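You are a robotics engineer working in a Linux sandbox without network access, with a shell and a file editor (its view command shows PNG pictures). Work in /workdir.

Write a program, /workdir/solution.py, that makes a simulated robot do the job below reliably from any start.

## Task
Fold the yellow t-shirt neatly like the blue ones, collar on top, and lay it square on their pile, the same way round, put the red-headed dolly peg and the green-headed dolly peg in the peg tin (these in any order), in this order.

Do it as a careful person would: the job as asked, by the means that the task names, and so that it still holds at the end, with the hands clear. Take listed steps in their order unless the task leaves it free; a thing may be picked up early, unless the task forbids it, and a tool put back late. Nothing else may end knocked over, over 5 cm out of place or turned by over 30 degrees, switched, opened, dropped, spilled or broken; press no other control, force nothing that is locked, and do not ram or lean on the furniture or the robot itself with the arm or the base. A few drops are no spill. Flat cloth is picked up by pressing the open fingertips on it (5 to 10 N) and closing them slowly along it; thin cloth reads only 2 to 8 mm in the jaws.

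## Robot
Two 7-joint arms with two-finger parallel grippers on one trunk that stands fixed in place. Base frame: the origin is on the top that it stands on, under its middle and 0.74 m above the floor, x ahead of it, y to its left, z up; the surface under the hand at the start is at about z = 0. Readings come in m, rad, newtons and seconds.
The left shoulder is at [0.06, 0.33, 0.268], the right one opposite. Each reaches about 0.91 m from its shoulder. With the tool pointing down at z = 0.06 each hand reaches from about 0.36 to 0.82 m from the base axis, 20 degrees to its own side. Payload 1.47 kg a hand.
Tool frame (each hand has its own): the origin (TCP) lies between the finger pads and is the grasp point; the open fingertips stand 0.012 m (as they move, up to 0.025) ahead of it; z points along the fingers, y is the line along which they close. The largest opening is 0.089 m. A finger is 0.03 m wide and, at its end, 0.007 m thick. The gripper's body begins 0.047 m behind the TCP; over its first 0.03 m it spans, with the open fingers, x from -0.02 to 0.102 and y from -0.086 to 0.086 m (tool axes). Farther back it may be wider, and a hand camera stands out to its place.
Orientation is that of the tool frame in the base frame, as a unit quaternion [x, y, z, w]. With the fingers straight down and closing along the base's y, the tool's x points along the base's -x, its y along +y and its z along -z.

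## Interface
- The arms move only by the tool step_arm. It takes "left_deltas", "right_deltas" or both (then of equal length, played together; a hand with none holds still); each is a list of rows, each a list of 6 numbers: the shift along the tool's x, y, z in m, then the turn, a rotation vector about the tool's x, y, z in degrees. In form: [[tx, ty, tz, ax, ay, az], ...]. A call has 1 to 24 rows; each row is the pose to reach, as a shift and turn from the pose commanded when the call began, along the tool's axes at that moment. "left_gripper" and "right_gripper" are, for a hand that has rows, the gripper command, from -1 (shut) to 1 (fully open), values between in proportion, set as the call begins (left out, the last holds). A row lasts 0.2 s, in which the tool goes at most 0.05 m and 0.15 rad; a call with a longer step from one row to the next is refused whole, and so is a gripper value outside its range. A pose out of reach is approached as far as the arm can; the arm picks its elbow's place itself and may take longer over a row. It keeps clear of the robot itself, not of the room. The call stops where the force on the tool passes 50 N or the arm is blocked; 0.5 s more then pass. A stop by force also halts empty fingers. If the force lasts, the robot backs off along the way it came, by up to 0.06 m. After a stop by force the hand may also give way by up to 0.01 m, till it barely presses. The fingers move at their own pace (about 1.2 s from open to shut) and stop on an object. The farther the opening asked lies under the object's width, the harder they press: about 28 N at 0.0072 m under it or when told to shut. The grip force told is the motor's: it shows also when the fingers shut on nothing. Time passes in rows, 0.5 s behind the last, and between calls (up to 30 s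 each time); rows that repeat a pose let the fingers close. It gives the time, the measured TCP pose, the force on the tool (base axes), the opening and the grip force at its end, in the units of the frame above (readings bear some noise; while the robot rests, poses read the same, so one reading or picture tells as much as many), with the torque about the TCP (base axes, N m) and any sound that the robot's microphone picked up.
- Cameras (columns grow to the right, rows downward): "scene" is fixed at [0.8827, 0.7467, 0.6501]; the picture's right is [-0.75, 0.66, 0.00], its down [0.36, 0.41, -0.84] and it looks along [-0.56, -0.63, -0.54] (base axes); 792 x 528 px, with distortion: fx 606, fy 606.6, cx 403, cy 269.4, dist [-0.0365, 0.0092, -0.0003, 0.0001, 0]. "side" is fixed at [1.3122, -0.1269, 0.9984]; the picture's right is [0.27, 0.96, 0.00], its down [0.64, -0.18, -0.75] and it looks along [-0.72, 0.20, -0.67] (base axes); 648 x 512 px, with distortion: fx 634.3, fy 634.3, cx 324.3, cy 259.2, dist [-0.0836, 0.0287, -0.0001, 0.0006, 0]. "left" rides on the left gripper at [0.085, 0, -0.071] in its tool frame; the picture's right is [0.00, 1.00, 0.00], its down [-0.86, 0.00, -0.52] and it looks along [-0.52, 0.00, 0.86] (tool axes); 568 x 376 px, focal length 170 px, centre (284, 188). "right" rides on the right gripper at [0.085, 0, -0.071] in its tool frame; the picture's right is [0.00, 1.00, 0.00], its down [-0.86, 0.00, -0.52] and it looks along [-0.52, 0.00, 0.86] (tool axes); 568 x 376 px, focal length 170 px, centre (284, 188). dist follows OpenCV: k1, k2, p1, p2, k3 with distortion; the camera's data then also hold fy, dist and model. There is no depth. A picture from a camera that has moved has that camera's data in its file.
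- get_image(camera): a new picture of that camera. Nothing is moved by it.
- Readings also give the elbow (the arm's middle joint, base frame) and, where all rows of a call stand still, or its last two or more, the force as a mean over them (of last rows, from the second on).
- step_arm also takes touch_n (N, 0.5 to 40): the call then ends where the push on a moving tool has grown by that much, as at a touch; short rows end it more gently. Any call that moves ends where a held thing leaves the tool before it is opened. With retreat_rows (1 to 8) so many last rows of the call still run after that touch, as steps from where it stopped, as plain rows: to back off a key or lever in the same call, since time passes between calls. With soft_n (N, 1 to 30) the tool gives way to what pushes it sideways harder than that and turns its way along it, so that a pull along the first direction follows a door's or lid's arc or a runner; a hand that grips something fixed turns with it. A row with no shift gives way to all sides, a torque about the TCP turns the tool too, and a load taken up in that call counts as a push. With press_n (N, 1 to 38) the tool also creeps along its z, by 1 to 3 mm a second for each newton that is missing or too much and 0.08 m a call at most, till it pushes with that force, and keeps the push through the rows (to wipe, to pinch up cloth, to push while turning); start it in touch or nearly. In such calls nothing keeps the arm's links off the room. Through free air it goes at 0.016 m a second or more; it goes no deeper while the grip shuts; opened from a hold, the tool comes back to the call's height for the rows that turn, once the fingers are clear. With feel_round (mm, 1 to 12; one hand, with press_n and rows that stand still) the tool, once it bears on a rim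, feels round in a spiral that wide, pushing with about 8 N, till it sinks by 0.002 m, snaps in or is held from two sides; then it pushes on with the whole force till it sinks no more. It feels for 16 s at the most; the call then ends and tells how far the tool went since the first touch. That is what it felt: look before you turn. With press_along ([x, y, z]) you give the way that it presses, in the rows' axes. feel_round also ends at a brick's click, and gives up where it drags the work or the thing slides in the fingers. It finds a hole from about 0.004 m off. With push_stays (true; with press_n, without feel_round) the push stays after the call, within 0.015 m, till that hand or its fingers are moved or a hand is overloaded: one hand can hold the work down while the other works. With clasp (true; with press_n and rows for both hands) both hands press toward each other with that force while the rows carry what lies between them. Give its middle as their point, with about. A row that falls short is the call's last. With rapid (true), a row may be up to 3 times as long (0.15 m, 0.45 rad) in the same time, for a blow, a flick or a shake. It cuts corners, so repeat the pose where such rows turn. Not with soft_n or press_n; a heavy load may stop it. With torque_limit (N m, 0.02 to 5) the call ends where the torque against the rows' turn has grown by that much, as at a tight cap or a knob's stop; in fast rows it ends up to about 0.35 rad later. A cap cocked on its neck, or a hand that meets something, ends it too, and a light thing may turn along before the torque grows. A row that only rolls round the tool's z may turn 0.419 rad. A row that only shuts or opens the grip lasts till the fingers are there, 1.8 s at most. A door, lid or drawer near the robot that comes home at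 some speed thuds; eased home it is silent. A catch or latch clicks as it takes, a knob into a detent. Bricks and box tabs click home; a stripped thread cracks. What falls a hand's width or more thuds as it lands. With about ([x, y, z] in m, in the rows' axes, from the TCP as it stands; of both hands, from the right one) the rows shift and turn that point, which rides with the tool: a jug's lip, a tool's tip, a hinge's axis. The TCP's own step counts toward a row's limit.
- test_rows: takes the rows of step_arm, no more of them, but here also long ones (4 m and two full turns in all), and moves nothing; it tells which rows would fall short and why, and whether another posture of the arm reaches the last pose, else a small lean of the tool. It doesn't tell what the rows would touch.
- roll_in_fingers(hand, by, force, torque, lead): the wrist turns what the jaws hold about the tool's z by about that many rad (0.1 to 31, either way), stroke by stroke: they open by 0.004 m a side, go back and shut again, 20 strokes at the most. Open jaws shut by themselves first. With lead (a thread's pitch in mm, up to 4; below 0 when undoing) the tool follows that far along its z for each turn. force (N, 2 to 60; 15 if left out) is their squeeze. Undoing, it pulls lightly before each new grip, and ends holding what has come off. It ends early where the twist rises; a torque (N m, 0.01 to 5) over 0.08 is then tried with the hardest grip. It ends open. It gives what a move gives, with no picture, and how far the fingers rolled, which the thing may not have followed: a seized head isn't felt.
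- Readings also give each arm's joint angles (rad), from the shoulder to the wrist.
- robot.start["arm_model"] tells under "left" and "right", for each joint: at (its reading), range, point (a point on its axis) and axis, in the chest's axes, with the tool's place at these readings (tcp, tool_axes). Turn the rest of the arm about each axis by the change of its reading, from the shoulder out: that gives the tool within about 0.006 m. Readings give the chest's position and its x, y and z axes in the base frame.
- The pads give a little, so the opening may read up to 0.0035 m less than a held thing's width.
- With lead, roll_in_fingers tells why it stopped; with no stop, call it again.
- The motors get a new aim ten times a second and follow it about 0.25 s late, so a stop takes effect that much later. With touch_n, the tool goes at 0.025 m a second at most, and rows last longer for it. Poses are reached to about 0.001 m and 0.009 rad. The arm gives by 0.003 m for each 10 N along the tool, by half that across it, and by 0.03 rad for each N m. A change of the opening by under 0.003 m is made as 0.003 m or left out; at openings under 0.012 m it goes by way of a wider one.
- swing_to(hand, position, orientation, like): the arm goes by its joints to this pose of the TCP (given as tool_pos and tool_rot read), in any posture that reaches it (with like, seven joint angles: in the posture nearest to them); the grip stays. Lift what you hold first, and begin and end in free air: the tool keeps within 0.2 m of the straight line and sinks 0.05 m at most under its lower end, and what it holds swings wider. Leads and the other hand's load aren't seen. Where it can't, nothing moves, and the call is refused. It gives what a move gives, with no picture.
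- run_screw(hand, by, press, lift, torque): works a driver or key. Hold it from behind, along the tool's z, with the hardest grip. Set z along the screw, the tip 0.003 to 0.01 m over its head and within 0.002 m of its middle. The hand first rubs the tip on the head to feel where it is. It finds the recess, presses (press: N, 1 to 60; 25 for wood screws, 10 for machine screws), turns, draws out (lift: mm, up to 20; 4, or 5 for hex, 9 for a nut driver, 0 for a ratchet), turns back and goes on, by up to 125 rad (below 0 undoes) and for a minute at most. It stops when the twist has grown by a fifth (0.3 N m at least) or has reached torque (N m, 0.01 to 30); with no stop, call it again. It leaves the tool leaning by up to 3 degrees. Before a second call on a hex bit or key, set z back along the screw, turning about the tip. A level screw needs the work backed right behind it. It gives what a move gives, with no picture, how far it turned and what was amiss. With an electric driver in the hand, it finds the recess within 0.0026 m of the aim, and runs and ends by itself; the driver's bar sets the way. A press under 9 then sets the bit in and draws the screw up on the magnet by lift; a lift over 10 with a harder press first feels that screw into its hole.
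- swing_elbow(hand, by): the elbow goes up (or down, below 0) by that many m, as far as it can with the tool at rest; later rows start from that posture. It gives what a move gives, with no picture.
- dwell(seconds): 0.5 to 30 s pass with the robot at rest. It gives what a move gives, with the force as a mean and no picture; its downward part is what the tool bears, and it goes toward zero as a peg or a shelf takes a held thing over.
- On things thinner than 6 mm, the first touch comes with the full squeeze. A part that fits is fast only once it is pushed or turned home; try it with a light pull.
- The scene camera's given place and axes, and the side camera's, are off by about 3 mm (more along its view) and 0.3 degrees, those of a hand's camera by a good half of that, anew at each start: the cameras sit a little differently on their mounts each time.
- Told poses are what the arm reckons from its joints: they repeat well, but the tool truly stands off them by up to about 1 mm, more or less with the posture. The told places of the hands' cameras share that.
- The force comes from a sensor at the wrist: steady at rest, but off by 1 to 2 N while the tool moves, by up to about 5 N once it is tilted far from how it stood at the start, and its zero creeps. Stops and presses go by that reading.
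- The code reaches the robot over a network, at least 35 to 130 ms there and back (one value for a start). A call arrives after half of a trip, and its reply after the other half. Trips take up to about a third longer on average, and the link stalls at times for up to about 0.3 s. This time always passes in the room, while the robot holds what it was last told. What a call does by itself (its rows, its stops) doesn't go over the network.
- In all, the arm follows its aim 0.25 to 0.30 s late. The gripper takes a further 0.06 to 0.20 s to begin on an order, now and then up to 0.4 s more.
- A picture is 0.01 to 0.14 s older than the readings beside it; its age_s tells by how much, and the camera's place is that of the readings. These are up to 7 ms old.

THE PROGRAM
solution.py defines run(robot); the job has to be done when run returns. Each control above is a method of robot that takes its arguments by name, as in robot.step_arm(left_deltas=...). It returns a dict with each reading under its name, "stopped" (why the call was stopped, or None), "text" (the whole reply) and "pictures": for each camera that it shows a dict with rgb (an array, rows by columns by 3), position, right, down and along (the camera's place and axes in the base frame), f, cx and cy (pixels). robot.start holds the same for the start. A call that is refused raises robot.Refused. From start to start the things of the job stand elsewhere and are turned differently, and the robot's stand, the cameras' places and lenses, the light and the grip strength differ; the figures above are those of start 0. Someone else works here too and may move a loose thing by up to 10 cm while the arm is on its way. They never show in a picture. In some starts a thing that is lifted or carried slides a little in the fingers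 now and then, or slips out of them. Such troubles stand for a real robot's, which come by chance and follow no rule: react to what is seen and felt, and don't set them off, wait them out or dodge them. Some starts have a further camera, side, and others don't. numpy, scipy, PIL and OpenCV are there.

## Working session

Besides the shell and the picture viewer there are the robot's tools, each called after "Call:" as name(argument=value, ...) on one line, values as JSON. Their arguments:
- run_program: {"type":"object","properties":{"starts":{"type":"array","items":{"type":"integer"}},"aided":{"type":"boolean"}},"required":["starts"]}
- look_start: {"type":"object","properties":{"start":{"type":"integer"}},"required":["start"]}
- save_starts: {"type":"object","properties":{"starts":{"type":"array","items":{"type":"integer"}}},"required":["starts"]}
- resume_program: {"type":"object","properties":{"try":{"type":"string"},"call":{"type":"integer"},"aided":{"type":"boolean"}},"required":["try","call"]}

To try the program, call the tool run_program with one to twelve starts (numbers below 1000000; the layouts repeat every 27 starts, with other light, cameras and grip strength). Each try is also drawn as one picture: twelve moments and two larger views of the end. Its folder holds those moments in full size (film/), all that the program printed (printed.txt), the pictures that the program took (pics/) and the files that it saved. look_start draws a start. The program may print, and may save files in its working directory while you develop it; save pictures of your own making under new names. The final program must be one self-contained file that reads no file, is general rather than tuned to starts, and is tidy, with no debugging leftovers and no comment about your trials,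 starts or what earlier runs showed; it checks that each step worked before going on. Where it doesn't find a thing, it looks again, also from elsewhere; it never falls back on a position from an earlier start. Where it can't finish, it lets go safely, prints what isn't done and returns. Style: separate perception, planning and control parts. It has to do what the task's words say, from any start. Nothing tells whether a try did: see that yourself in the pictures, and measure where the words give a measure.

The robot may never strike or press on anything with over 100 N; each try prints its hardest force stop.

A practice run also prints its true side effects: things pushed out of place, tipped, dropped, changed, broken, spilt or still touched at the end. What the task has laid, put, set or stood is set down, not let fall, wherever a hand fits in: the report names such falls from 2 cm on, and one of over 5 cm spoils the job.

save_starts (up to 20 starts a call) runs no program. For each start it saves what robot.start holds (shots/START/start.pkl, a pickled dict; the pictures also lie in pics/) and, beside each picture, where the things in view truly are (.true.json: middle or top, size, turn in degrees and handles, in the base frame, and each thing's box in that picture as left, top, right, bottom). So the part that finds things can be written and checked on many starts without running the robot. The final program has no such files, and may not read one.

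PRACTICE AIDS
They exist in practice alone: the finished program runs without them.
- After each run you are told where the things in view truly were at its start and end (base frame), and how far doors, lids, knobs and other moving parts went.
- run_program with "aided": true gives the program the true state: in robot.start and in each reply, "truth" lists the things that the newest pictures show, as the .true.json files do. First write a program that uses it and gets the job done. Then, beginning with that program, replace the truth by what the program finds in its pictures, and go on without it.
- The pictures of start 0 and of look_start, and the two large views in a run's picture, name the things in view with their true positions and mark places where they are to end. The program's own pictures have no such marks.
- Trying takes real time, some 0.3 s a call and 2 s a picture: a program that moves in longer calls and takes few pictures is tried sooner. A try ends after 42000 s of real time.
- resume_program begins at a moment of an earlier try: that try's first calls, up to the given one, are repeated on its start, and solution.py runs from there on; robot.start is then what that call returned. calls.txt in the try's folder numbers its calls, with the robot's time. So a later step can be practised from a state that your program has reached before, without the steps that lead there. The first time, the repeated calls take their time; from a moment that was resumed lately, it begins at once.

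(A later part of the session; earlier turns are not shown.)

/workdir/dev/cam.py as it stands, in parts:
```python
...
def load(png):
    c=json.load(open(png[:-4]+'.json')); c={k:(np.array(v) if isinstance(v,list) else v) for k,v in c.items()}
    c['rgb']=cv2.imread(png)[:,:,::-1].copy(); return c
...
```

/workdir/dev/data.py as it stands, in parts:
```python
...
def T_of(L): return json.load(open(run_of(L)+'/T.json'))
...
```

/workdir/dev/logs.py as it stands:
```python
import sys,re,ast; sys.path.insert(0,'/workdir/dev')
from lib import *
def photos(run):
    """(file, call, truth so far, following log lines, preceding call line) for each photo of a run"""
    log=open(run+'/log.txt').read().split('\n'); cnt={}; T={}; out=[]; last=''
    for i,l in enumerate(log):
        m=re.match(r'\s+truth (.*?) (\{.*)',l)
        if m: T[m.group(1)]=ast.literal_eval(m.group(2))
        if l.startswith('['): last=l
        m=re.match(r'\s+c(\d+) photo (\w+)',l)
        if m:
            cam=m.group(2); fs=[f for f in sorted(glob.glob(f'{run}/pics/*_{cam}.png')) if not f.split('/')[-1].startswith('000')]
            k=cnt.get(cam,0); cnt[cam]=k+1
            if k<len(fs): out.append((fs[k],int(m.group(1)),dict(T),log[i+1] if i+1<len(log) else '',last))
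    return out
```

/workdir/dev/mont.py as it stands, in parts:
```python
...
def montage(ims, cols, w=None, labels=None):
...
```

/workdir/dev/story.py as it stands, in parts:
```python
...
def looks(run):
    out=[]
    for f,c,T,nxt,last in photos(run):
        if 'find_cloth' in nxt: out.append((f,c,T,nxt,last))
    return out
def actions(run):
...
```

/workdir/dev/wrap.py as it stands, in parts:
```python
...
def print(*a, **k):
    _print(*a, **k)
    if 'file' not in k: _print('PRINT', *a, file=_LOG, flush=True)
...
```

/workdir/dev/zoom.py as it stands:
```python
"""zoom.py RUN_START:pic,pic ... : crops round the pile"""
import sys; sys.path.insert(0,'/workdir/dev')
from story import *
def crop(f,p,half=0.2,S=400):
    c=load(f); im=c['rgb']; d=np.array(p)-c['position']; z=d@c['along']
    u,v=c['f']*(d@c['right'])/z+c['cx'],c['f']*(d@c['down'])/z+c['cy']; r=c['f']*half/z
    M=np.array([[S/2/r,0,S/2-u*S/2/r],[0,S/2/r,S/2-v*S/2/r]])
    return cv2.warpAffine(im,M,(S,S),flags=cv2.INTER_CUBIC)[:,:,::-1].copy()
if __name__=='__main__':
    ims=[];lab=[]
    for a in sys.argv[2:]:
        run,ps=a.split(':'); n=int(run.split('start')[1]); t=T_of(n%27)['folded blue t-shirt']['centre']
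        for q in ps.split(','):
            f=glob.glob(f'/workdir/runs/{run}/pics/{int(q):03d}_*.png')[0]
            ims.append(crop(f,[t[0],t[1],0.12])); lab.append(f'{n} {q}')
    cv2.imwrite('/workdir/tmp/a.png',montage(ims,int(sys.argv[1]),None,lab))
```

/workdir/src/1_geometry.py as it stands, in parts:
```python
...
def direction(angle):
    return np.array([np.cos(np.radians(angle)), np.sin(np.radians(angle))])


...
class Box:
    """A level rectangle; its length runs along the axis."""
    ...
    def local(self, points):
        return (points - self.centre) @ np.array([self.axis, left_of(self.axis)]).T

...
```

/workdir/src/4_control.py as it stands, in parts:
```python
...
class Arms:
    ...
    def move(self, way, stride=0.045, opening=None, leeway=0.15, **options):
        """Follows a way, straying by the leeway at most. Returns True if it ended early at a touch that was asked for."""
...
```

```bash
cd /workdir && cat > dev/ends.py <<'EOF'
"""ends.py RUN: oblique crops of the pile at the end + truth numbers"""
import sys; sys.path.insert(0,'/workdir/dev')
from story import *
from zoom import crop
runs=sorted(glob.glob(f'/workdir/runs/{sys.argv[1]}_*'),key=lambda r:int(r.split('start')[1]))
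ims=[];lab=[]
for run in runs:
    n=int(run.split('start')[1]); P=photos(run); b=T_of(n%27)['folded blue t-shirt']
    on=[p for p in P if p[2].get('yellow t-shirt',{}).get('centre',[0,0,0])[2]>0.05 and p[0].endswith('left.png')]
    if not on: continue
    t=on[-1][2]['yellow t-shirt']; B=Box(np.array(b['centre'][:2]),direction(b['yaw']-90),0.229,0.189)
    print(n,'top_z',t['top_z'],'open',t['lies_open'],'neck',B.local(np.array(t['neck'][:2])).round(3),'corners',B.local(np.array(t['corners'])[:,:2]).round(3).tolist())
    ims.append(crop(on[0][0],[*b['centre'][:2],0.06],0.15,400)); lab.append(str(n))
cv2.imwrite('/workdir/tmp/a.png',montage(ims,4,None,lab))
EOF
python3 dev/ends.py 020; ls runs/020_start90/film; grep -n -A200 "c99 photo" runs/020_start99/log.txt | grep -v "yellow\|blue" | cut -c1-210 | sed 's/ r:\[.*//' | head -90
```

```text
81 top_z 0.092 open 0.27 neck [-0.118 -0.009] corners [[-0.115, 0.078], [-0.115, -0.09], [0.091, -0.091], [0.093, 0.086]]
86 top_z 0.09 open 0.27 neck [-0.098  0.006] corners [[-0.094, 0.076], [-0.097, -0.076], [0.106, -0.084], [0.108, 0.099]]
90 top_z 0.091 open 0.25 neck [-0.092 -0.002] corners [[-0.106, 0.059], [-0.101, -0.076], [0.115, -0.081], [0.107, 0.085]]
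92 top_z 0.093 open 0.27 neck [-0.076 -0.032] corners [[-0.097, 0.055], [-0.079, -0.091], [0.133, -0.071], [0.1, 0.1]]
96 top_z 0.086 open 0.28 neck [-0.096 -0.003] corners [[-0.099, 0.079], [-0.088, -0.096], [0.113, -0.095], [0.116, 0.089]]
98 top_z 0.099 open 0.25 neck [-0.092 -0.006] corners [[-0.099, 0.062], [-0.093, -0.086], [0.086, -0.09], [0.104, 0.1]]
99 top_z 0.086 open 0.26 neck [-0.099  0.005] corners [[-0.098, 0.066], [-0.099, -0.065], [0.113, -0.087], [0.112, 0.089]]
101 top_z 0.084 open 0.26 neck [-0.092  0.003] corners [[-0.093, 0.086], [-0.084, -0.073], [0.106, -0.09], [0.115, 0.092]]
103 top_z 0.092 open 0.25 neck [-0.096 -0.003] corners [[-0.096, -0.079], [0.102, -0.087], [0.11, 0.088], [-0.092, 0.075]]
105 top_z 0.094 open 0.28 neck [-0.098  0.011] corners [[-0.103, 0.082], [-0.088, -0.096], [0.111, -0.092], [0.108, 0.091]]
106 top_z 0.089 open 0.28 neck [-0.097 -0.005] corners [[-0.093, 0.081], [-0.094, -0.093], [0.109, -0.099], [0.116, 0.089]]
00_0s.png
01_24s.png
02_30s.png
03_45s.png
04_56s.png
05_71s.png
06_82s.png
07_99s.png
08_121s.png
09_136s.png
10_153s.png
11_180s.png
144:   c99 photo left
145-       find_cloth  cloth area 0.034 hem (0.478 0.464 a1 L0.000 W0.170) body None packet (0.374 0.462 a2 L0.216 W0.165) cpu 0.09
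146-[5523s t=182.2 c100] do_pegs/look_into_tin/search/look_from l:[0.337 0.229 0.273] F[0.5 0.1 0.4] w88.8 q[-0.7 -1.4  0.7]
147-   c101 photo left
148-       find_tin  (0.297 0.229 a92 L0.125 W0.085) cpu 0.34
149-       heads_in_tin  {} cpu 0.01
150-   c102 photo left
151-       find_peg red (0.371 0.275 a-92 L0.090 W0.016) cpu 0.08
152-[5530s t=184.5 c103] do_pegs/stow_peg/pick_peg l:[0.371 0.271 0.12 ] F[0.2 0.  0.2] w28.1 q[-0.8 -0.6  1. ]
153-   c104 photo left
154-       find_peg red (0.370 0.274 a-92 L0.090 W0.016) cpu 0.03
155-[5534s t=185.8 c105] do_pegs/stow_peg/pick_peg l:[0.371 0.272 0.059] F[0.1 0.1 0.3] w28.1 q[-0.9 -0.4  1.2]
156-[5539s t=187.8 c106] do_pegs/stow_peg/pick_peg l:[0.371 0.271 0.033] F[0.6 0.3 0.7] w28.1 q[-1.1 -0.3  1.4]
157-[5543s t=189.2 c107] do_pegs/stow_peg/pick_peg l:[0.371 0.271 0.034] F[0.4 0.1 0.3] w15.9 q[-1.1 -0.3  1.4]
158-[5548s t=191.0 c108] do_pegs/stow_peg/pick_peg/carry_peg l:[0.37  0.271 0.099] F[0.4 0.2 0. ] w15.9 q[-0.8 -0.5  1.1]
159-[5551s t=192.0 c109] do_pegs/stow_peg/carry_peg l:[0.308 0.232 0.1  ] F[0.4 0.4 0. ] w15.9 q[-0.5 -0.8  1. ]
160-     truth red-headed dolly peg {'centre': [0.308, 0.232, 0.056], 'yaw': -89.0, 'tilt': 39}
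161-     truth peg tin {'centre': [0.258, 0.218, 0.031], 'yaw': 91.0, 'tilt': 0}
162-   c110 photo left
163-       find_tin  (0.259 0.221 a92 L0.125 W0.085) cpu 0.03
164-[5557s t=193.7 c111] do_pegs/stow_peg/look_into_tin/search/look_from l:[0.338 0.229 0.274] F[ 0.2  0.4 -0.1] w15.9 q[-0.7 -1.4  0.7]
165-     truth red-headed dolly peg {'centre': [0.355, 0.229, 0.233], 'yaw': -1.0, 'tilt': 61}
166-   c112 photo left
167-       find_tin  (0.000 0.328 a-2 L0.125 W0.085) cpu 0.35
168-       heads_in_tin  {} cpu 0.01
169-[5568s t=196.8 c113] do_pegs/stow_peg/carry_peg l:[0.192 0.264 0.198] F[0.4 0.  0.2] w15.9 q[ 0.8 -1.9  0.3]
170-     TEXT left hand out of reach, approached as far as the arm can: row 4 (row 4: the arm would meet the robot's body; short by 0.01 m and 0.0 rad)
171-[5571s t=197.7 c114] do_pegs/stow_peg/carry_peg l:[0.192 0.264 0.199] F[0.4 0.2 0.2] w15.9 q[ 0.8 -1.9  0.3]
172-     TEXT left hand out of reach, approached as far as the arm can: row 1 (row 1: the arm would meet the robot's body; short by 0.033 m and 0.017 rad)
173-[5574s t=198.4 c115] do_pegs/stow_peg/carry_peg l:[0.192 0.264 0.199] F[0.5 0.1 0.1] w15.9 q[ 0.8 -1.9  0.3]
174-     TEXT left hand out of reach, approached as far as the arm can: row 1 (row 1: the arm would meet the robot's body; short by 0.033 m and 0.017 rad)
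175-[5577s t=199.2 c116] do_pegs/stow_peg/carry_peg l:[0.192 0.264 0.199] F[0.5 0.1 0.3] w15.9 q[ 0.8 -1.9  0.3]
176-     TEXT left hand out of reach, approached as far as the arm can: row 1 (row 1: the arm would meet the robot's body; short by 0.033 m and 0.017 rad)
177-[5579s t=200.1 c117] do_pegs/stow_peg/carry_peg l:[0.192 0.264 0.199] F[0.4 0.2 0.4] w15.9 q[ 0.8 -1.9  0.3]
178-     TEXT left hand out of reach, approached as far as the arm can: row 1 (row 1: the arm would meet the robot's body; short by 0.033 m and 0.017 rad)
179-[5582s t=200.9 c118] do_pegs/stow_peg/carry_peg l:[0.192 0.264 0.199] F[0.4 0.  0.1] w15.9 q[ 0.8 -1.9  0.3]
180-     TEXT left hand out of reach, approached as far as the arm can: row 1 (row 1: the arm would meet the robot's body; short by 0.033 m and 0.017 rad)
181-[5585s t=201.7 c119] do_pegs/stow_peg/carry_peg l:[0.192 0.264 0.199] F[0.4 0.1 0.2] w15.9 q[ 0.8 -1.9  0.3]
182-     TEXT left hand out of reach, approached as far as the arm can: row 1 (row 1: the arm would meet the robot's body; short by 0.033 m and 0.017 rad)
183-[5587s t=202.5 c120] do_pegs/stow_peg/carry_peg l:[0.192 0.264 0.199] F[0.3 0.  0.2] w15.9 q[ 0.8 -1.9  0.3]
184-     TEXT left hand out of reach, approached as far as the arm can: row 1 (row 1: the arm would meet the robot's body; short by 0.033 m and 0.017 rad)
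185-[5590s t=203.3 c121] do_pegs/stow_peg/carry_peg l:[0.192 0.264 0.199] F[0.4 0.2 0.2] w15.9 q[ 0.8 -1.9  0.3]
186-     TEXT left hand out of reach, approached as far as the arm can: row 1 (row 1: the arm would meet the robot's body; short by 0.033 m and 0.017 rad)
187-[5593s t=204.1 c122] do_pegs/stow_peg/carry_peg l:[0.192 0.264 0.199] F[0.5 0.3 0.2] w15.9 q[ 0.8 -1.9  0.3]
188-     TEXT left hand out of reach, approached as far as the arm can: row 1 (row 1: the arm would meet the robot's body; short by 0.033 m and 0.017 rad)
189-[5595s t=204.9 c123] do_pegs/stow_peg/carry_peg l:[0.192 0.264 0.199] F[0.4 0.1 0.1] w15.9 q[ 0.8 -1.9  0.3]
190-     TEXT left hand out of reach, approached as far as the arm can: row 1 (row 1: the arm would meet the robot's body; short by 0.033 m and 0.017 rad)
191-[5598s t=205.7 c124] do_pegs/stow_peg/carry_peg l:[0.192 0.264 0.199] F[0.4 0.2 0.2] w15.9 q[ 0.8 -1.9  0.3]
192-     TEXT left hand out of reach, approached as far as the arm can: row 1 (row 1: the arm would meet the robot's body; short by 0.033 m and 0.017 rad)
193-[5600s t=206.5 c125] do_pegs/stow_peg/carry_peg l:[0.192 0.264 0.199] F[0.5 0.1 0.1] w15.9 q[ 0.8 -1.9  0.3]
194-     TEXT left hand out of reach, approached as far as the arm can: row 1 (row 1: the arm would meet the robot's body; short by 0.033 m and 0.017 rad)
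195-[5604s t=207.3 c126] do_pegs/stow_peg/carry_peg l:[0.192 0.264 0.199] F[0.4 0.  0.3] w15.9 q[ 0.8 -1.9  0.3]
196-     TEXT left hand out of reach, approached as far as the arm can: row 1 (row 1: the arm would meet the robot's body; short by 0.033 m and 0.017 rad)
197-[5607s t=208.1 c127] do_pegs/stow_peg/carry_peg l:[0.192 0.264 0.199] F[0.4 0.1 0.1] w15.9 q[ 0.8 -1.9  0.3]
198-     TEXT left hand out of reach, approached as far as the arm can: row 1 (row 1: the arm would meet the robot's body; short by 0.033 m and 0.017 rad)
199-[5610s t=208.9 c128] do_pegs/stow_peg/carry_peg l:[0.192 0.264 0.199] F[0.2 0.2 0.2] w15.9 q[ 0.8 -1.9  0.3]
200-     TEXT left hand out of reach, approached as far as the arm can: row 1 (row 1: the arm would meet the robot's body; short by 0.033 m and 0.017 rad)
201-[5613s t=209.7 c129] do_pegs/stow_peg/carry_peg l:[0.192 0.264 0.199] F[0.5 0.2 0.1] w15.9 q[ 0.8 -1.9  0.3]
202-     TEXT left hand out of reach, approached as far as the arm can: row 1 (row 1: the arm would meet the robot's body; short by 0.033 m and 0.017 rad)
203-[5616s t=210.6 c130] do_pegs/stow_peg/carry_peg l:[0.192 0.264 0.199] F[0.5 0.2 0. ] w15.9 q[ 0.8 -1.9  0.3]
204-     TEXT left hand out of reach, approached as far as the arm can: row 1 (row 1: the arm would meet the robot's body; short by 0.033 m and 0.017 rad)
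205-[5619s t=211.4 c131] do_pegs/stow_peg/carry_peg l:[0.192 0.264 0.199] F[0.4 0.2 0.2] w15.9 q[ 0.8 -1.9  0.3]
206-     TEXT left hand out of reach, approached as far as the arm can: row 1 (row 1: the arm would meet the robot's body; short by 0.033 m and 0.017 rad)
207-[5622s t=212.2 c132] do_pegs/stow_peg/carry_peg l:[0.192 0.264 0.199] F[0.4 0.2 0.2] w15.9 q[ 0.8 -1.9  0.3]
208-     TEXT left hand out of reach, approached as far as the arm can: row 1 (row 1: the arm would meet the robot's body; short by 0.033 m and 0.017 rad)
209-[5625s t=213.0 c133] do_pegs/stow_peg/carry_peg l:[0.192 0.264 0.199] F[0.4 0.1 0.2] w15.9 q[ 0.8 -1.9  0.3]
210-     TEXT left hand out of reach, approached as far as the arm can: row 1 (row 1: the arm would meet the robot's body; short by 0.033 m and 0.017 rad)
211-[5628s t=213.8 c134] do_pegs/stow_peg/carry_peg l:[0.192 0.264 0.199] F[0.5 0.1 0.1] w15.9 q[ 0.8 -1.9  0.3]
212-     TEXT left hand out of reach, approached as far as the arm can: row 1 (row 1: the arm would meet the robot's body; short by 0.033 m and 0.017 rad)
213-[5631s t=214.7 c135] do_pegs/stow_peg/carry_peg l:[0.192 0.264 0.199] F[0.5 0.1 0.2] w15.9 q[ 0.8 -1.9  0.3]
214-     TEXT left hand out of reach, approached as far as the arm can: row 1 (row 1: the arm would meet the robot's body; short by 0.033 m and 0.017 rad)
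215-[5633s t=215.4 c136] do_pegs/stow_peg/carry_peg l:[0.192 0.264 0.199] F[0.4 0.1 0.2] w15.9 q[ 0.8 -1.9  0.3]
216-     TEXT left hand out of reach, approached as far as the arm can: row 1 (row 1: the arm would meet the robot's body; short by 0.033 m and 0.017 rad)
217-[5636s t=216.3 c137] do_pegs/stow_peg/carry_peg l:[0.192 0.264 0.199] F[0.6 0.1 0.2] w15.9 q[ 0.8 -1.9  0.3]
218-     TEXT left hand out of reach, approached as far as the arm can: row 1 (row 1: the arm would meet the robot's body; short by 0.033 m and 0.017 rad)
219-[5639s t=217.1 c138] do_pegs/stow_peg/carry_peg l:[0.192 0.264 0.199] F[0.3 0.2 0.2] w15.9 q[ 0.8 -1.9  0.3]
220-     TEXT left hand out of reach, approached as far as the arm can: row 1 (row 1: the arm would meet the robot's body; short by 0.033 m and 0.017 rad)
221-[5642s t=218.0 c139] do_pegs/stow_peg/carry_peg l:[0.192 0.264 0.199] F[0.5 0.2 0.1] w15.9 q[ 0.8 -1.9  0.3]
222-     TEXT left hand out of reach, approached as far as the arm can: row 1 (row 1: the arm would meet the robot's body; short by 0.033 m and 0.017 rad)
223-[5645s t=218.8 c140] do_pegs/stow_peg/carry_peg l:[0.192 0.264 0.199] F[0.4 0.1 0.1] w15.9 q[ 0.8 -1.9  0.3]
224-     TEXT left hand out of reach, approached as far as the arm can: row 1 (row 1: the arm would meet the robot's body; short by 0.033 m and 0.017 rad)
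225-[5649s t=219.6 c141] do_pegs/stow_peg/carry_peg l:[0.192 0.264 0.199] F[0.3 0.2 0.1] w15.9 q[ 0.8 -1.9  0.3]
226-     TEXT left hand out of reach, approached as far as the arm can: row 1 (row 1: the arm would meet the robot's body; short by 0.033 m and 0.017 rad)
227-[5652s t=220.4 c142] do_pegs/stow_peg/carry_peg l:[0.192 0.264 0.199] F[0.5 0.1 0.1] w15.9 q[ 0.8 -1.9  0.3]
228-     TEXT left hand out of reach, approached as far as the arm can: row 1 (row 1: the arm would meet the robot's body; short by 0.033 m and 0.017 rad)
229-[5655s t=221.2 c143] do_pegs/stow_peg/carry_peg l:[0.192 0.264 0.199] F[0.4 0.2 0.1] w15.9 q[ 0.8 -1.9  0.3]
230-     TEXT left hand out of reach, approached as far as the arm can: row 1 (row 1: the arm would meet the robot's body; short by 0.033 m and 0.017 rad)
231-[5658s t=222.0 c144] do_pegs/stow_peg/carry_peg l:[0.192 0.264 0.199] F[0.4 0.1 0.2] w15.9 q[ 0.8 -1.9  0.3]
232-     TEXT left hand out of reach, approached as far as the arm can: row 1 (row 1: the arm would meet the robot's body; short by 0.033 m and 0.017 rad)
233-[5661s t=222.8 c145] do_pegs/stow_peg/carry_peg l:[0.192 0.264 0.199] F[0.4 0.1 0.2] w15.9 q[ 0.8 -1.9  0.3]
```

View /workdir/tmp/a.png

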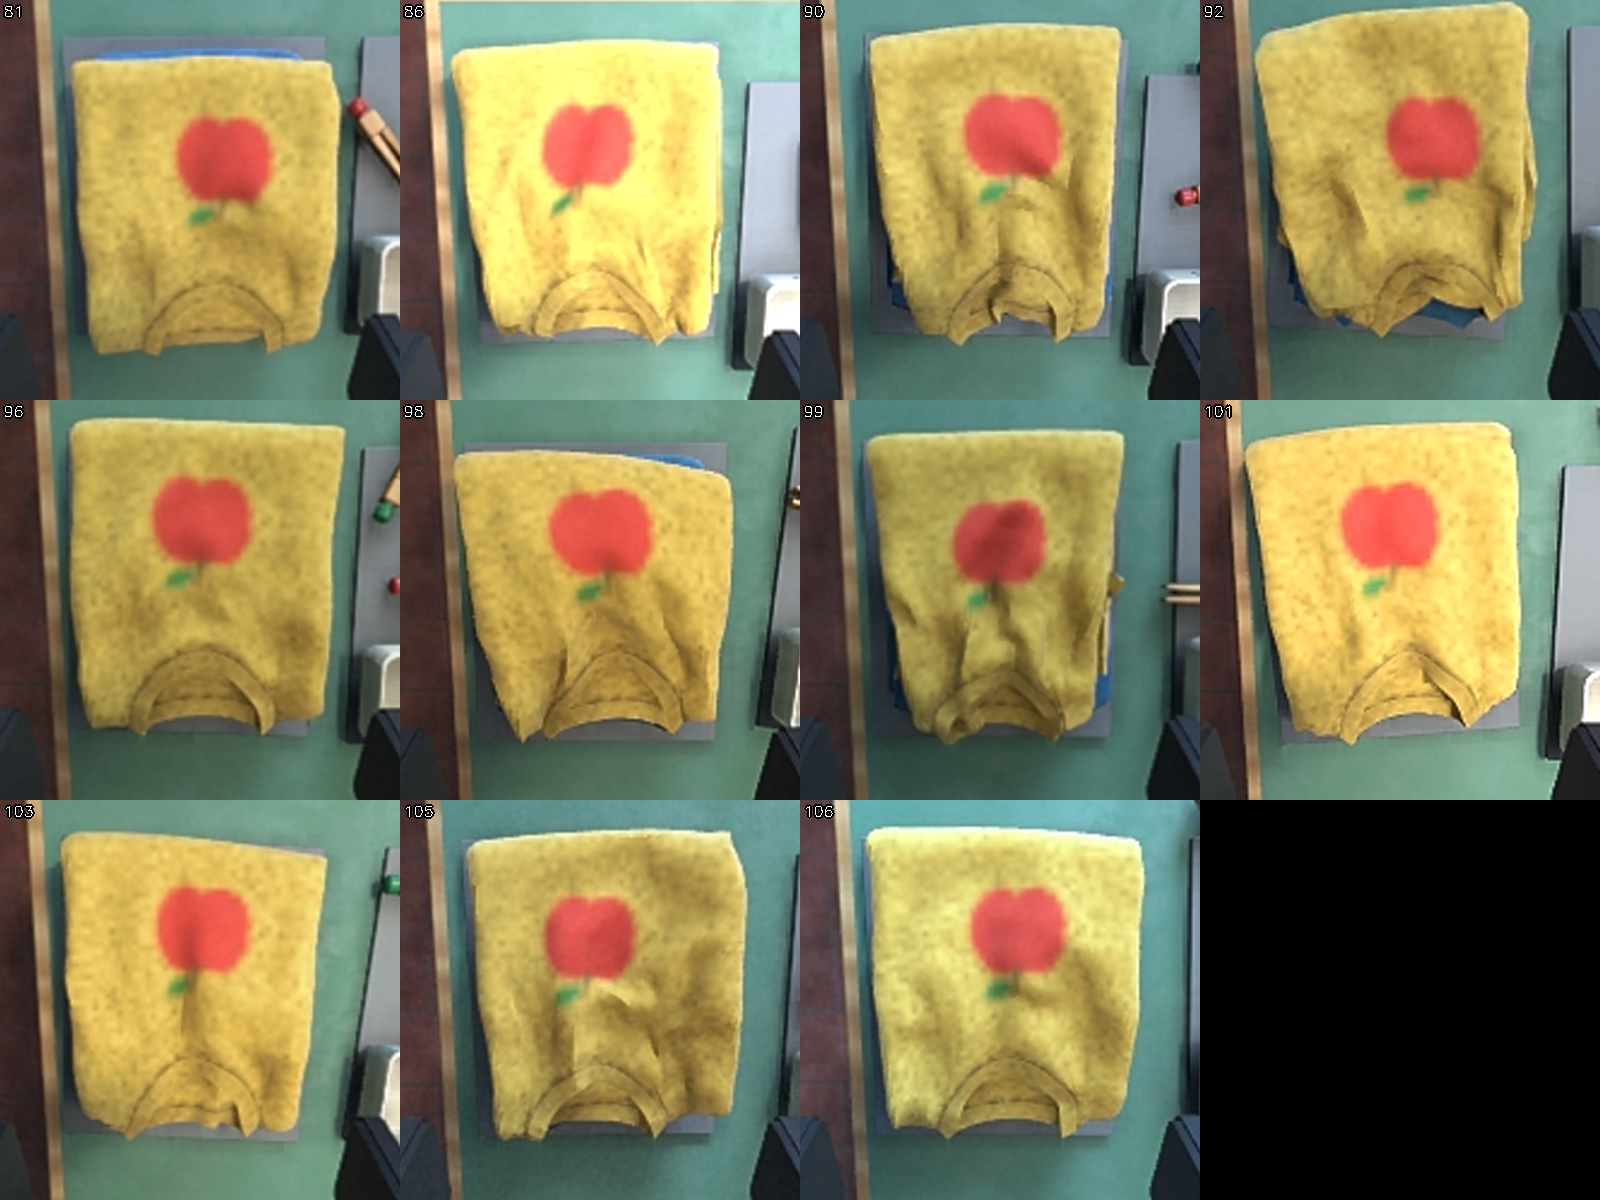

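```bash
cd /workdir
grep -n "c1[0-9]\]\|c2[0-6]\]\|TEXT\|PRINT" runs/020_start86/log.txt | cut -c1-330; echo; grep -n "TEXT" runs/020_start*/log.txt | grep -v start99 | cut -c1-260; echo; grep -A22 "c93 photo" runs/020_start105/log.txt | grep -v "yellow\|blue" | cut -c1-200 | sed 's/ r:\[.*//'
python3 - <<'EOF'
import sys; sys.path.insert(0,'/workdir/dev')
from story import *
P=photos('/workdir/runs/020_start99'); ims=[];lab=[]
for f,c,T,nxt,last in P:
    if c in (104,110,112): ims.append(cv2.imread(f)); lab.append(f'99 c{c}')
for n in (81,96,106):
    P=photos(f'/workdir/runs/020_start{n}')
    f,c,*_=[p for p in P if 'stow_peg/carry_peg' in p[4]][0]; ims.append(cv2.imread(f)); lab.append(f'{n} c{c}')
cv2.imwrite('/workdir/tmp/a.png',montage(ims,3,None,lab))
EOF
```

```text
22:[146s t=16.4 c10] stretch_by_sleeves/pinch/press l:[ 0.316 -0.166  0.029] F[0.1 0.  0.2] w29.6 q[-1.1 -1.   2. ] r:[ 0.139 -0.202  0.035] F[0.  0.  0.1] w30.0 q[ 0.7 -0.5  0.6] 
23:[238s t=17.7 c11] stretch_by_sleeves/pinch/press/stay l:[ 0.317 -0.167  0.027] F[-1.4  1.5  8.3] w29.6 q[-1.2 -1.   2. ] r:[ 0.139 -0.203  0.029] F[ 0.4 -1.3  8.2] w30.0 q[ 0.7 -0.5  0.6] 
24:[439s t=19.9 c12] stretch_by_sleeves/pinch/stay l:[ 0.317 -0.167  0.027] F[-0.5  1.1  8.3] w3.2 q[-1.2 -1.   2. ] r:[ 0.139 -0.203  0.029] F[0.3 0.7 6.5] w3.2 q[ 0.7 -0.5  0.6] 
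25:[556s t=21.2 c13] stretch_by_sleeves/f/carry_cloth l:[ 0.316 -0.167  0.097] F[-0.8 -0.4 -0.1] w3.2 q[-1.1 -0.9  1.9] r:[ 0.139 -0.206  0.07 ] F[ 0.   0.1 -0.2] w3.2 q[ 0.7 -0.8  0.5] 
26:     TEXT right hand out of reach, approached as far as the arm can: row 2 (row 2: the arm would meet the robot's body; short by 0.029 m and 0.035 rad)
29:PRINT A move on the shirt failed: a hand cannot reach its place
30:[633s t=22.2 c15] let_go l:[ 0.317 -0.166  0.096] F[-0.8 -0.2 -0.2] w3.2 q[-1.1 -0.9  1.9] r:[ 0.139 -0.206  0.07 ] F[-0.1  0.  -0.2] w3.2 q[ 0.8 -0.8  0.5] 
31:[838s t=25.1 c16] let_go l:[ 0.316 -0.167  0.041] F[-0.3 -0.3 -0.1] w3.2 q[-1.1 -1.   2. ] r:[ 0.139 -0.206  0.04 ] F[-0.1 -0.1  0.1] w3.2 q[ 0.8 -0.6  0.4] 
32:[937s t=27.4 c17] let_go/release l:[ 0.316 -0.166  0.101] F[-0.5 -0.2 -0.6] w35.2 q[-1.1 -0.9  1.9] r:[ 0.139 -0.206  0.072] F[-0.1  0.   0. ] w35.2 q[ 0.8 -0.8  0.4] 
33:     TEXT right hand out of reach, approached as far as the arm can: row 5 (row 5: the arm would meet the robot's body; short by 0.027 m and 0.0 rad)
34:[975s t=29.8 c18] look_at_cloth/search/look_from l:[0.351 0.298 0.27 ] F[-0.4 -0.2 -0.3] w88.7 q[-0.6 -0.8  0.5] r:[ 0.303 -0.043  0.358] F[0.1 0.2 0.1] w88.3 q[ 1.  -0.5 -0. ] 
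38:[981s t=31.2 c20] look_at_cloth/search/look_from l:[0.351 0.298 0.27 ] F[-0.4 -0.3 -0.4] w88.7 q[-0.6 -0.8  0.5] r:[ 0.197 -0.19   0.273] F[0.  0.1 0.1] w88.3 q[ 1.1 -1.2  0.1] 
41:[1068s t=35.6 c22] stretch_by_sleeves/pinch/press l:[ 0.311 -0.172  0.033] F[-0.3  0.  -0.1] w29.6 q[-1.1 -1.   2. ] r:[ 0.142 -0.217  0.037] F[ 0.  -0.2 -0.3] w30.4 q[ 0.9 -0.5  0.5] 
42:[1134s t=36.9 c23] stretch_by_sleeves/pinch/press/stay l:[ 0.312 -0.172  0.029] F[-1.   0.8  6.8] w30.0 q[-1.1 -1.   2. ] r:[ 0.143 -0.218  0.03 ] F[-0.5  0.9  4.8] w30.4 q[ 0.9 -0.5  0.5] 
43:[1243s t=38.4 c24] stretch_by_sleeves/pinch/stay l:[ 0.312 -0.172  0.028] F[-1.1  0.9  6.8] w3.6 q[-1.1 -1.   2. ] r:[ 0.143 -0.218  0.03 ] F[1.1 0.3 5.3] w2.9 q[ 0.9 -0.5  0.5] 
44:[1506s t=41.8 c25] stretch_by_sleeves/f/carry_cloth l:[0.419 0.137 0.36 ] F[-0.3 -0.8 -0.8] w3.2 q[-1.  -0.7  1. ] r:[ 0.42  -0.222  0.36 ] F[-0.2  0.  -0.5] w2.9 q[ 1.2 -0.5 -0.7] 
186:PRINT Done: the yellow shirt lies folded on the pile, and both pegs are in the tin.

runs/020_start86/log.txt:26:     TEXT right hand out of reach, approached as far as the arm can: row 2 (row 2: the arm would meet the robot's body; short by 0.029 m and 0.035 rad)
runs/020_start86/log.txt:33:     TEXT right hand out of reach, approached as far as the arm can: row 5 (row 5: the arm would meet the robot's body; short by 0.027 m and 0.0 rad)

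   c93 photo left
       find_peg red (0.359 0.307 a163 L0.090 W0.016) cpu 0.07
[4954s t=165.5 c94] do_pegs/stow_peg/pick_peg l:[0.358 0.305 0.12 ] F[0.  0.2 0. ] w28.0 q[-0.4 -0.5  0.5]
   c95 photo left
       find_peg red (0.357 0.306 a163 L0.090 W0.016) cpu 0.03
[4960s t=166.8 c96] do_pegs/stow_peg/pick_peg l:[0.354 0.307 0.059] F[ 0.1  0.5 -0.1] w28.0 q[-0.4 -0.3  0.6]
[4967s t=168.7 c97] do_pegs/stow_peg/pick_peg l:[0.355 0.306 0.033] F[-0.2  0.2  1. ] w28.3 q[-0.5 -0.2  0.6]
[4972s t=170.0 c98] do_pegs/stow_peg/pick_peg l:[0.355 0.307 0.034] F[-0.1  0.3  0.1] w0.0 q[-0.5 -0.2  0.6]
[4976s t=171.2 c99] do_pegs/stow_peg/pick_peg/carry_peg l:[0.354 0.306 0.1  ] F[0.3 0.3 0. ] w0.0 q[-0.4 -0.4  0.5]
PRINT A try with the red peg failed: it is not in the jaws
[4982s t=173.7 c100] do_pegs/let_go/release l:[0.354 0.307 0.19 ] F[-0.3  0.1 -0.3] w34.7 q[-0.4 -0.6  0.4]
[4987s t=175.2 c101] do_pegs/look_into_tin/search/look_from l:[0.286 0.264 0.273] F[0.1 0.6 0.1] w88.8 q[-0.3 -1.3  0.4]
     truth red-headed dolly peg {'centre': [0.35, 0.247, 0.016], 'yaw': 168.0, 'tilt': 0}
   c102 photo left
       find_tin  (0.243 0.265 a90 L0.125 W0.085) cpu 0.35
       heads_in_tin  {} cpu 0.01
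   c103 photo left
       find_peg green (0.457 0.231 a-161 L0.090 W0.016) cpu 0.08
[4995s t=177.0 c104] do_pegs/stow_peg/pick_peg l:[0.454 0.229 0.121] F[0.5 0.3 0. ] w28.0 q[-1.  -0.1  1.2]
   c105 photo left
       find_peg green (0.454 0.229 a-161 L0.090 W0.016) cpu 0.03
[5000s t=178.3 c106] do_pegs/stow_peg/pick_peg l:[0.452 0.229 0.059] F[ 0.4  0.2 -0.1] w28.0 q[-0.9  0.2  1.1]
[5007s t=180.3 c107] do_pegs/stow_peg/pick_peg l:[0.451 0.228 0.033] F[0.  0.4 0.5] w28.0 q[-0.8  0.3  1. ]
```

View /workdir/tmp/a.png

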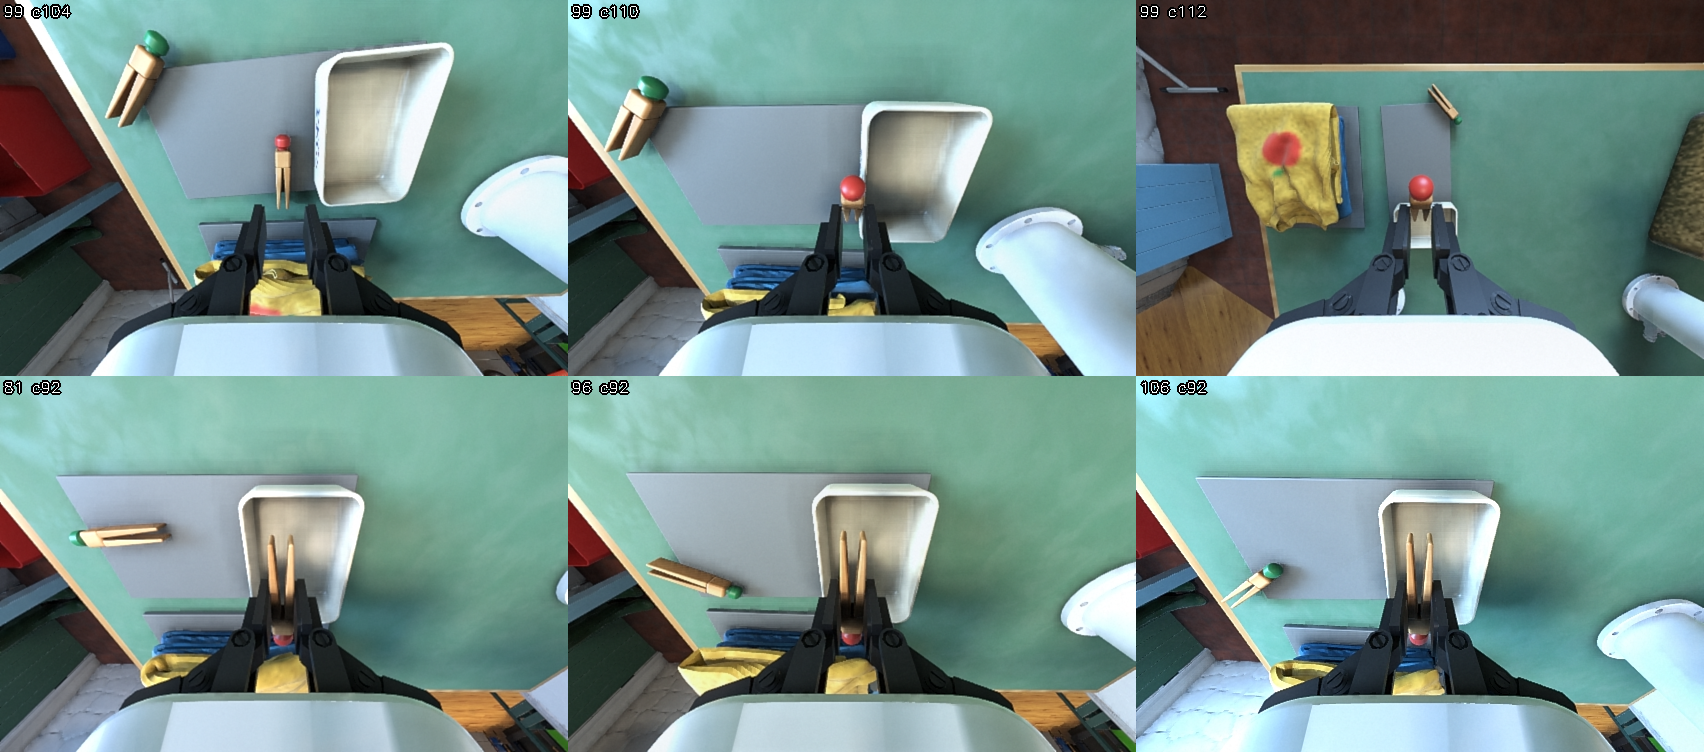

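```bash
cd /workdir && cat > dev/thick.py <<'EOF'
import sys; sys.path.insert(0,'/workdir/dev')
from story import *
runs=sorted(glob.glob(f'/workdir/runs/{sys.argv[1]}_*'),key=lambda r:int(r.split('start')[1]))
for run in runs:
    A=actions(run); n=run.split('start')[1]; s=''
    for f,c,T,nxt,last in looks(run):
        a=[a for a,k,_ in A if k<c]
        if a and a[-1] not in('drag_heap','stretch_by_sleeves','let_go'):
            t=T['yellow t-shirt']; b=0.05*(t['centre'][2]>0.05); s+=f" {a[-1][:9]} {t['top_z']-b:.3f}/{t['centre'][2]-b:.3f}/{t['lies_open']:.2f}"
    print(n,s)
EOF
python3 dev/thick.py 020; python3 - <<'EOF'
import json
T=json.load(open('/workdir/start0/pics/000_scene.true.json')) if __import__('os').path.exists('/workdir/start0/pics/000_scene.true.json') else None
import glob
f=sorted(glob.glob('/workdir/shots/*/pics/*scene.true.json'))[0]; T=json.load(open(f))
T=T if isinstance(T,list) else T['things']
for t in T:
    if 'shirt' in t['name']: print(t)
EOF
```

```text
81  lay_by_he 0.030/0.005/0.92 fold 0.037/0.006/0.76 fold 0.046/0.008/0.51 fold_in_h 0.040/0.015/0.28 spin 0.037/0.014/0.27 bring_to_ 0.042/0.015/0.27
86  lay_by_he 0.034/0.005/0.93 fold 0.034/0.007/0.71 fold 0.039/0.008/0.51 fold_in_h 0.039/0.014/0.27 spin 0.038/0.013/0.28 bring_to_ 0.040/0.014/0.27
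90  lay_by_he 0.032/0.004/0.94 fold 0.050/0.006/0.73 fold 0.043/0.009/0.46 fold_in_h 0.043/0.015/0.25 spin 0.042/0.014/0.25 bring_to_ 0.041/0.014/0.25
92  lay_by_he 0.029/0.005/0.90 fold 0.029/0.006/0.76 fold 0.042/0.008/0.52 fold 0.041/0.008/0.51 fold_in_h 0.044/0.015/0.29 spin 0.044/0.014/0.29 bring_to_ 0.043/0.014/0.27
96  lay_by_he 0.025/0.004/0.94 fold 0.034/0.006/0.71 fold 0.035/0.008/0.51 fold_in_h 0.038/0.014/0.26 spin 0.033/0.013/0.27 bring_to_ 0.036/0.013/0.28
97  lay_by_he 0.033/0.005/0.92 fold 0.037/0.007/0.70 fold 0.041/0.008/0.53 fold 0.041/0.008/0.54 fold 0.041/0.008/0.55
98  lay_by_he 0.034/0.005/0.92 fold 0.043/0.006/0.73 fold 0.036/0.008/0.50 fold_in_h 0.037/0.014/0.25 spin 0.034/0.013/0.26 bring_to_ 0.049/0.019/0.25
99  lay_by_he 0.032/0.005/0.93 fold 0.041/0.006/0.72 fold 0.041/0.008/0.48 fold_in_h 0.037/0.014/0.26 spin 0.034/0.014/0.26 bring_to_ 0.036/0.013/0.26
101  lay_by_he 0.037/0.005/0.90 fold 0.037/0.007/0.70 fold 0.040/0.008/0.50 fold_in_h 0.038/0.014/0.27 spin 0.034/0.013/0.27 bring_to_ 0.034/0.013/0.26
103  lay_by_he 0.034/0.005/0.91 fold 0.043/0.006/0.72 fold 0.042/0.008/0.49 fold_in_h 0.039/0.015/0.25 spin 0.037/0.014/0.26 bring_to_ 0.042/0.015/0.25
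105  lay_by_he 0.037/0.006/0.90 fold 0.037/0.008/0.68 fold 0.036/0.008/0.52 fold_in_h 0.043/0.014/0.27 spin 0.043/0.013/0.28 bring_to_ 0.044/0.013/0.28
106  lay_by_he 0.029/0.005/0.92 fold 0.034/0.006/0.74 fold 0.041/0.007/0.52 fold_in_h 0.038/0.014/0.27 spin 0.032/0.013/0.28 bring_to_ 0.039/0.014/0.28
{'name': 'yellow t-shirt', 'centre': [0.316, -0.126, 0.032], 'corners': [[0.206, -0.192, 0.009], [0.287, -0.232, 0.002], [0.403, -0.041, 0.003], [0.35, -0.019, 0.004]], 'top_z': 0.111, 'own_corners': [[0.299, -0.049, 0.001], [0.318, -0.119, 0.001], [0.225, -0.19, 0.001], [0.384, -0.06, 0.001]], 'lies_open': 0.21, 'neck': [0.306, -0.213, 0.005], 'box': [285, 215, 370, 299]}
{'name': 'folded blue t-shirt', 'centre': [0.519, 0.51, 0.039], 'size': [0.189, 0.229, 0.021], 'yaw': 91.0, 'tilt': 0, 'foot_top_z': [0.029, 0.05], 'box': [392, 437, 619, 543]}
{'name': 'folded blue t-shirt', 'centre': [0.52, 0.518, 0.018], 'size': [0.189, 0.229, 0.021], 'yaw': 89.0, 'tilt': 0, 'foot_top_z': [0.006, 0.03]}
```

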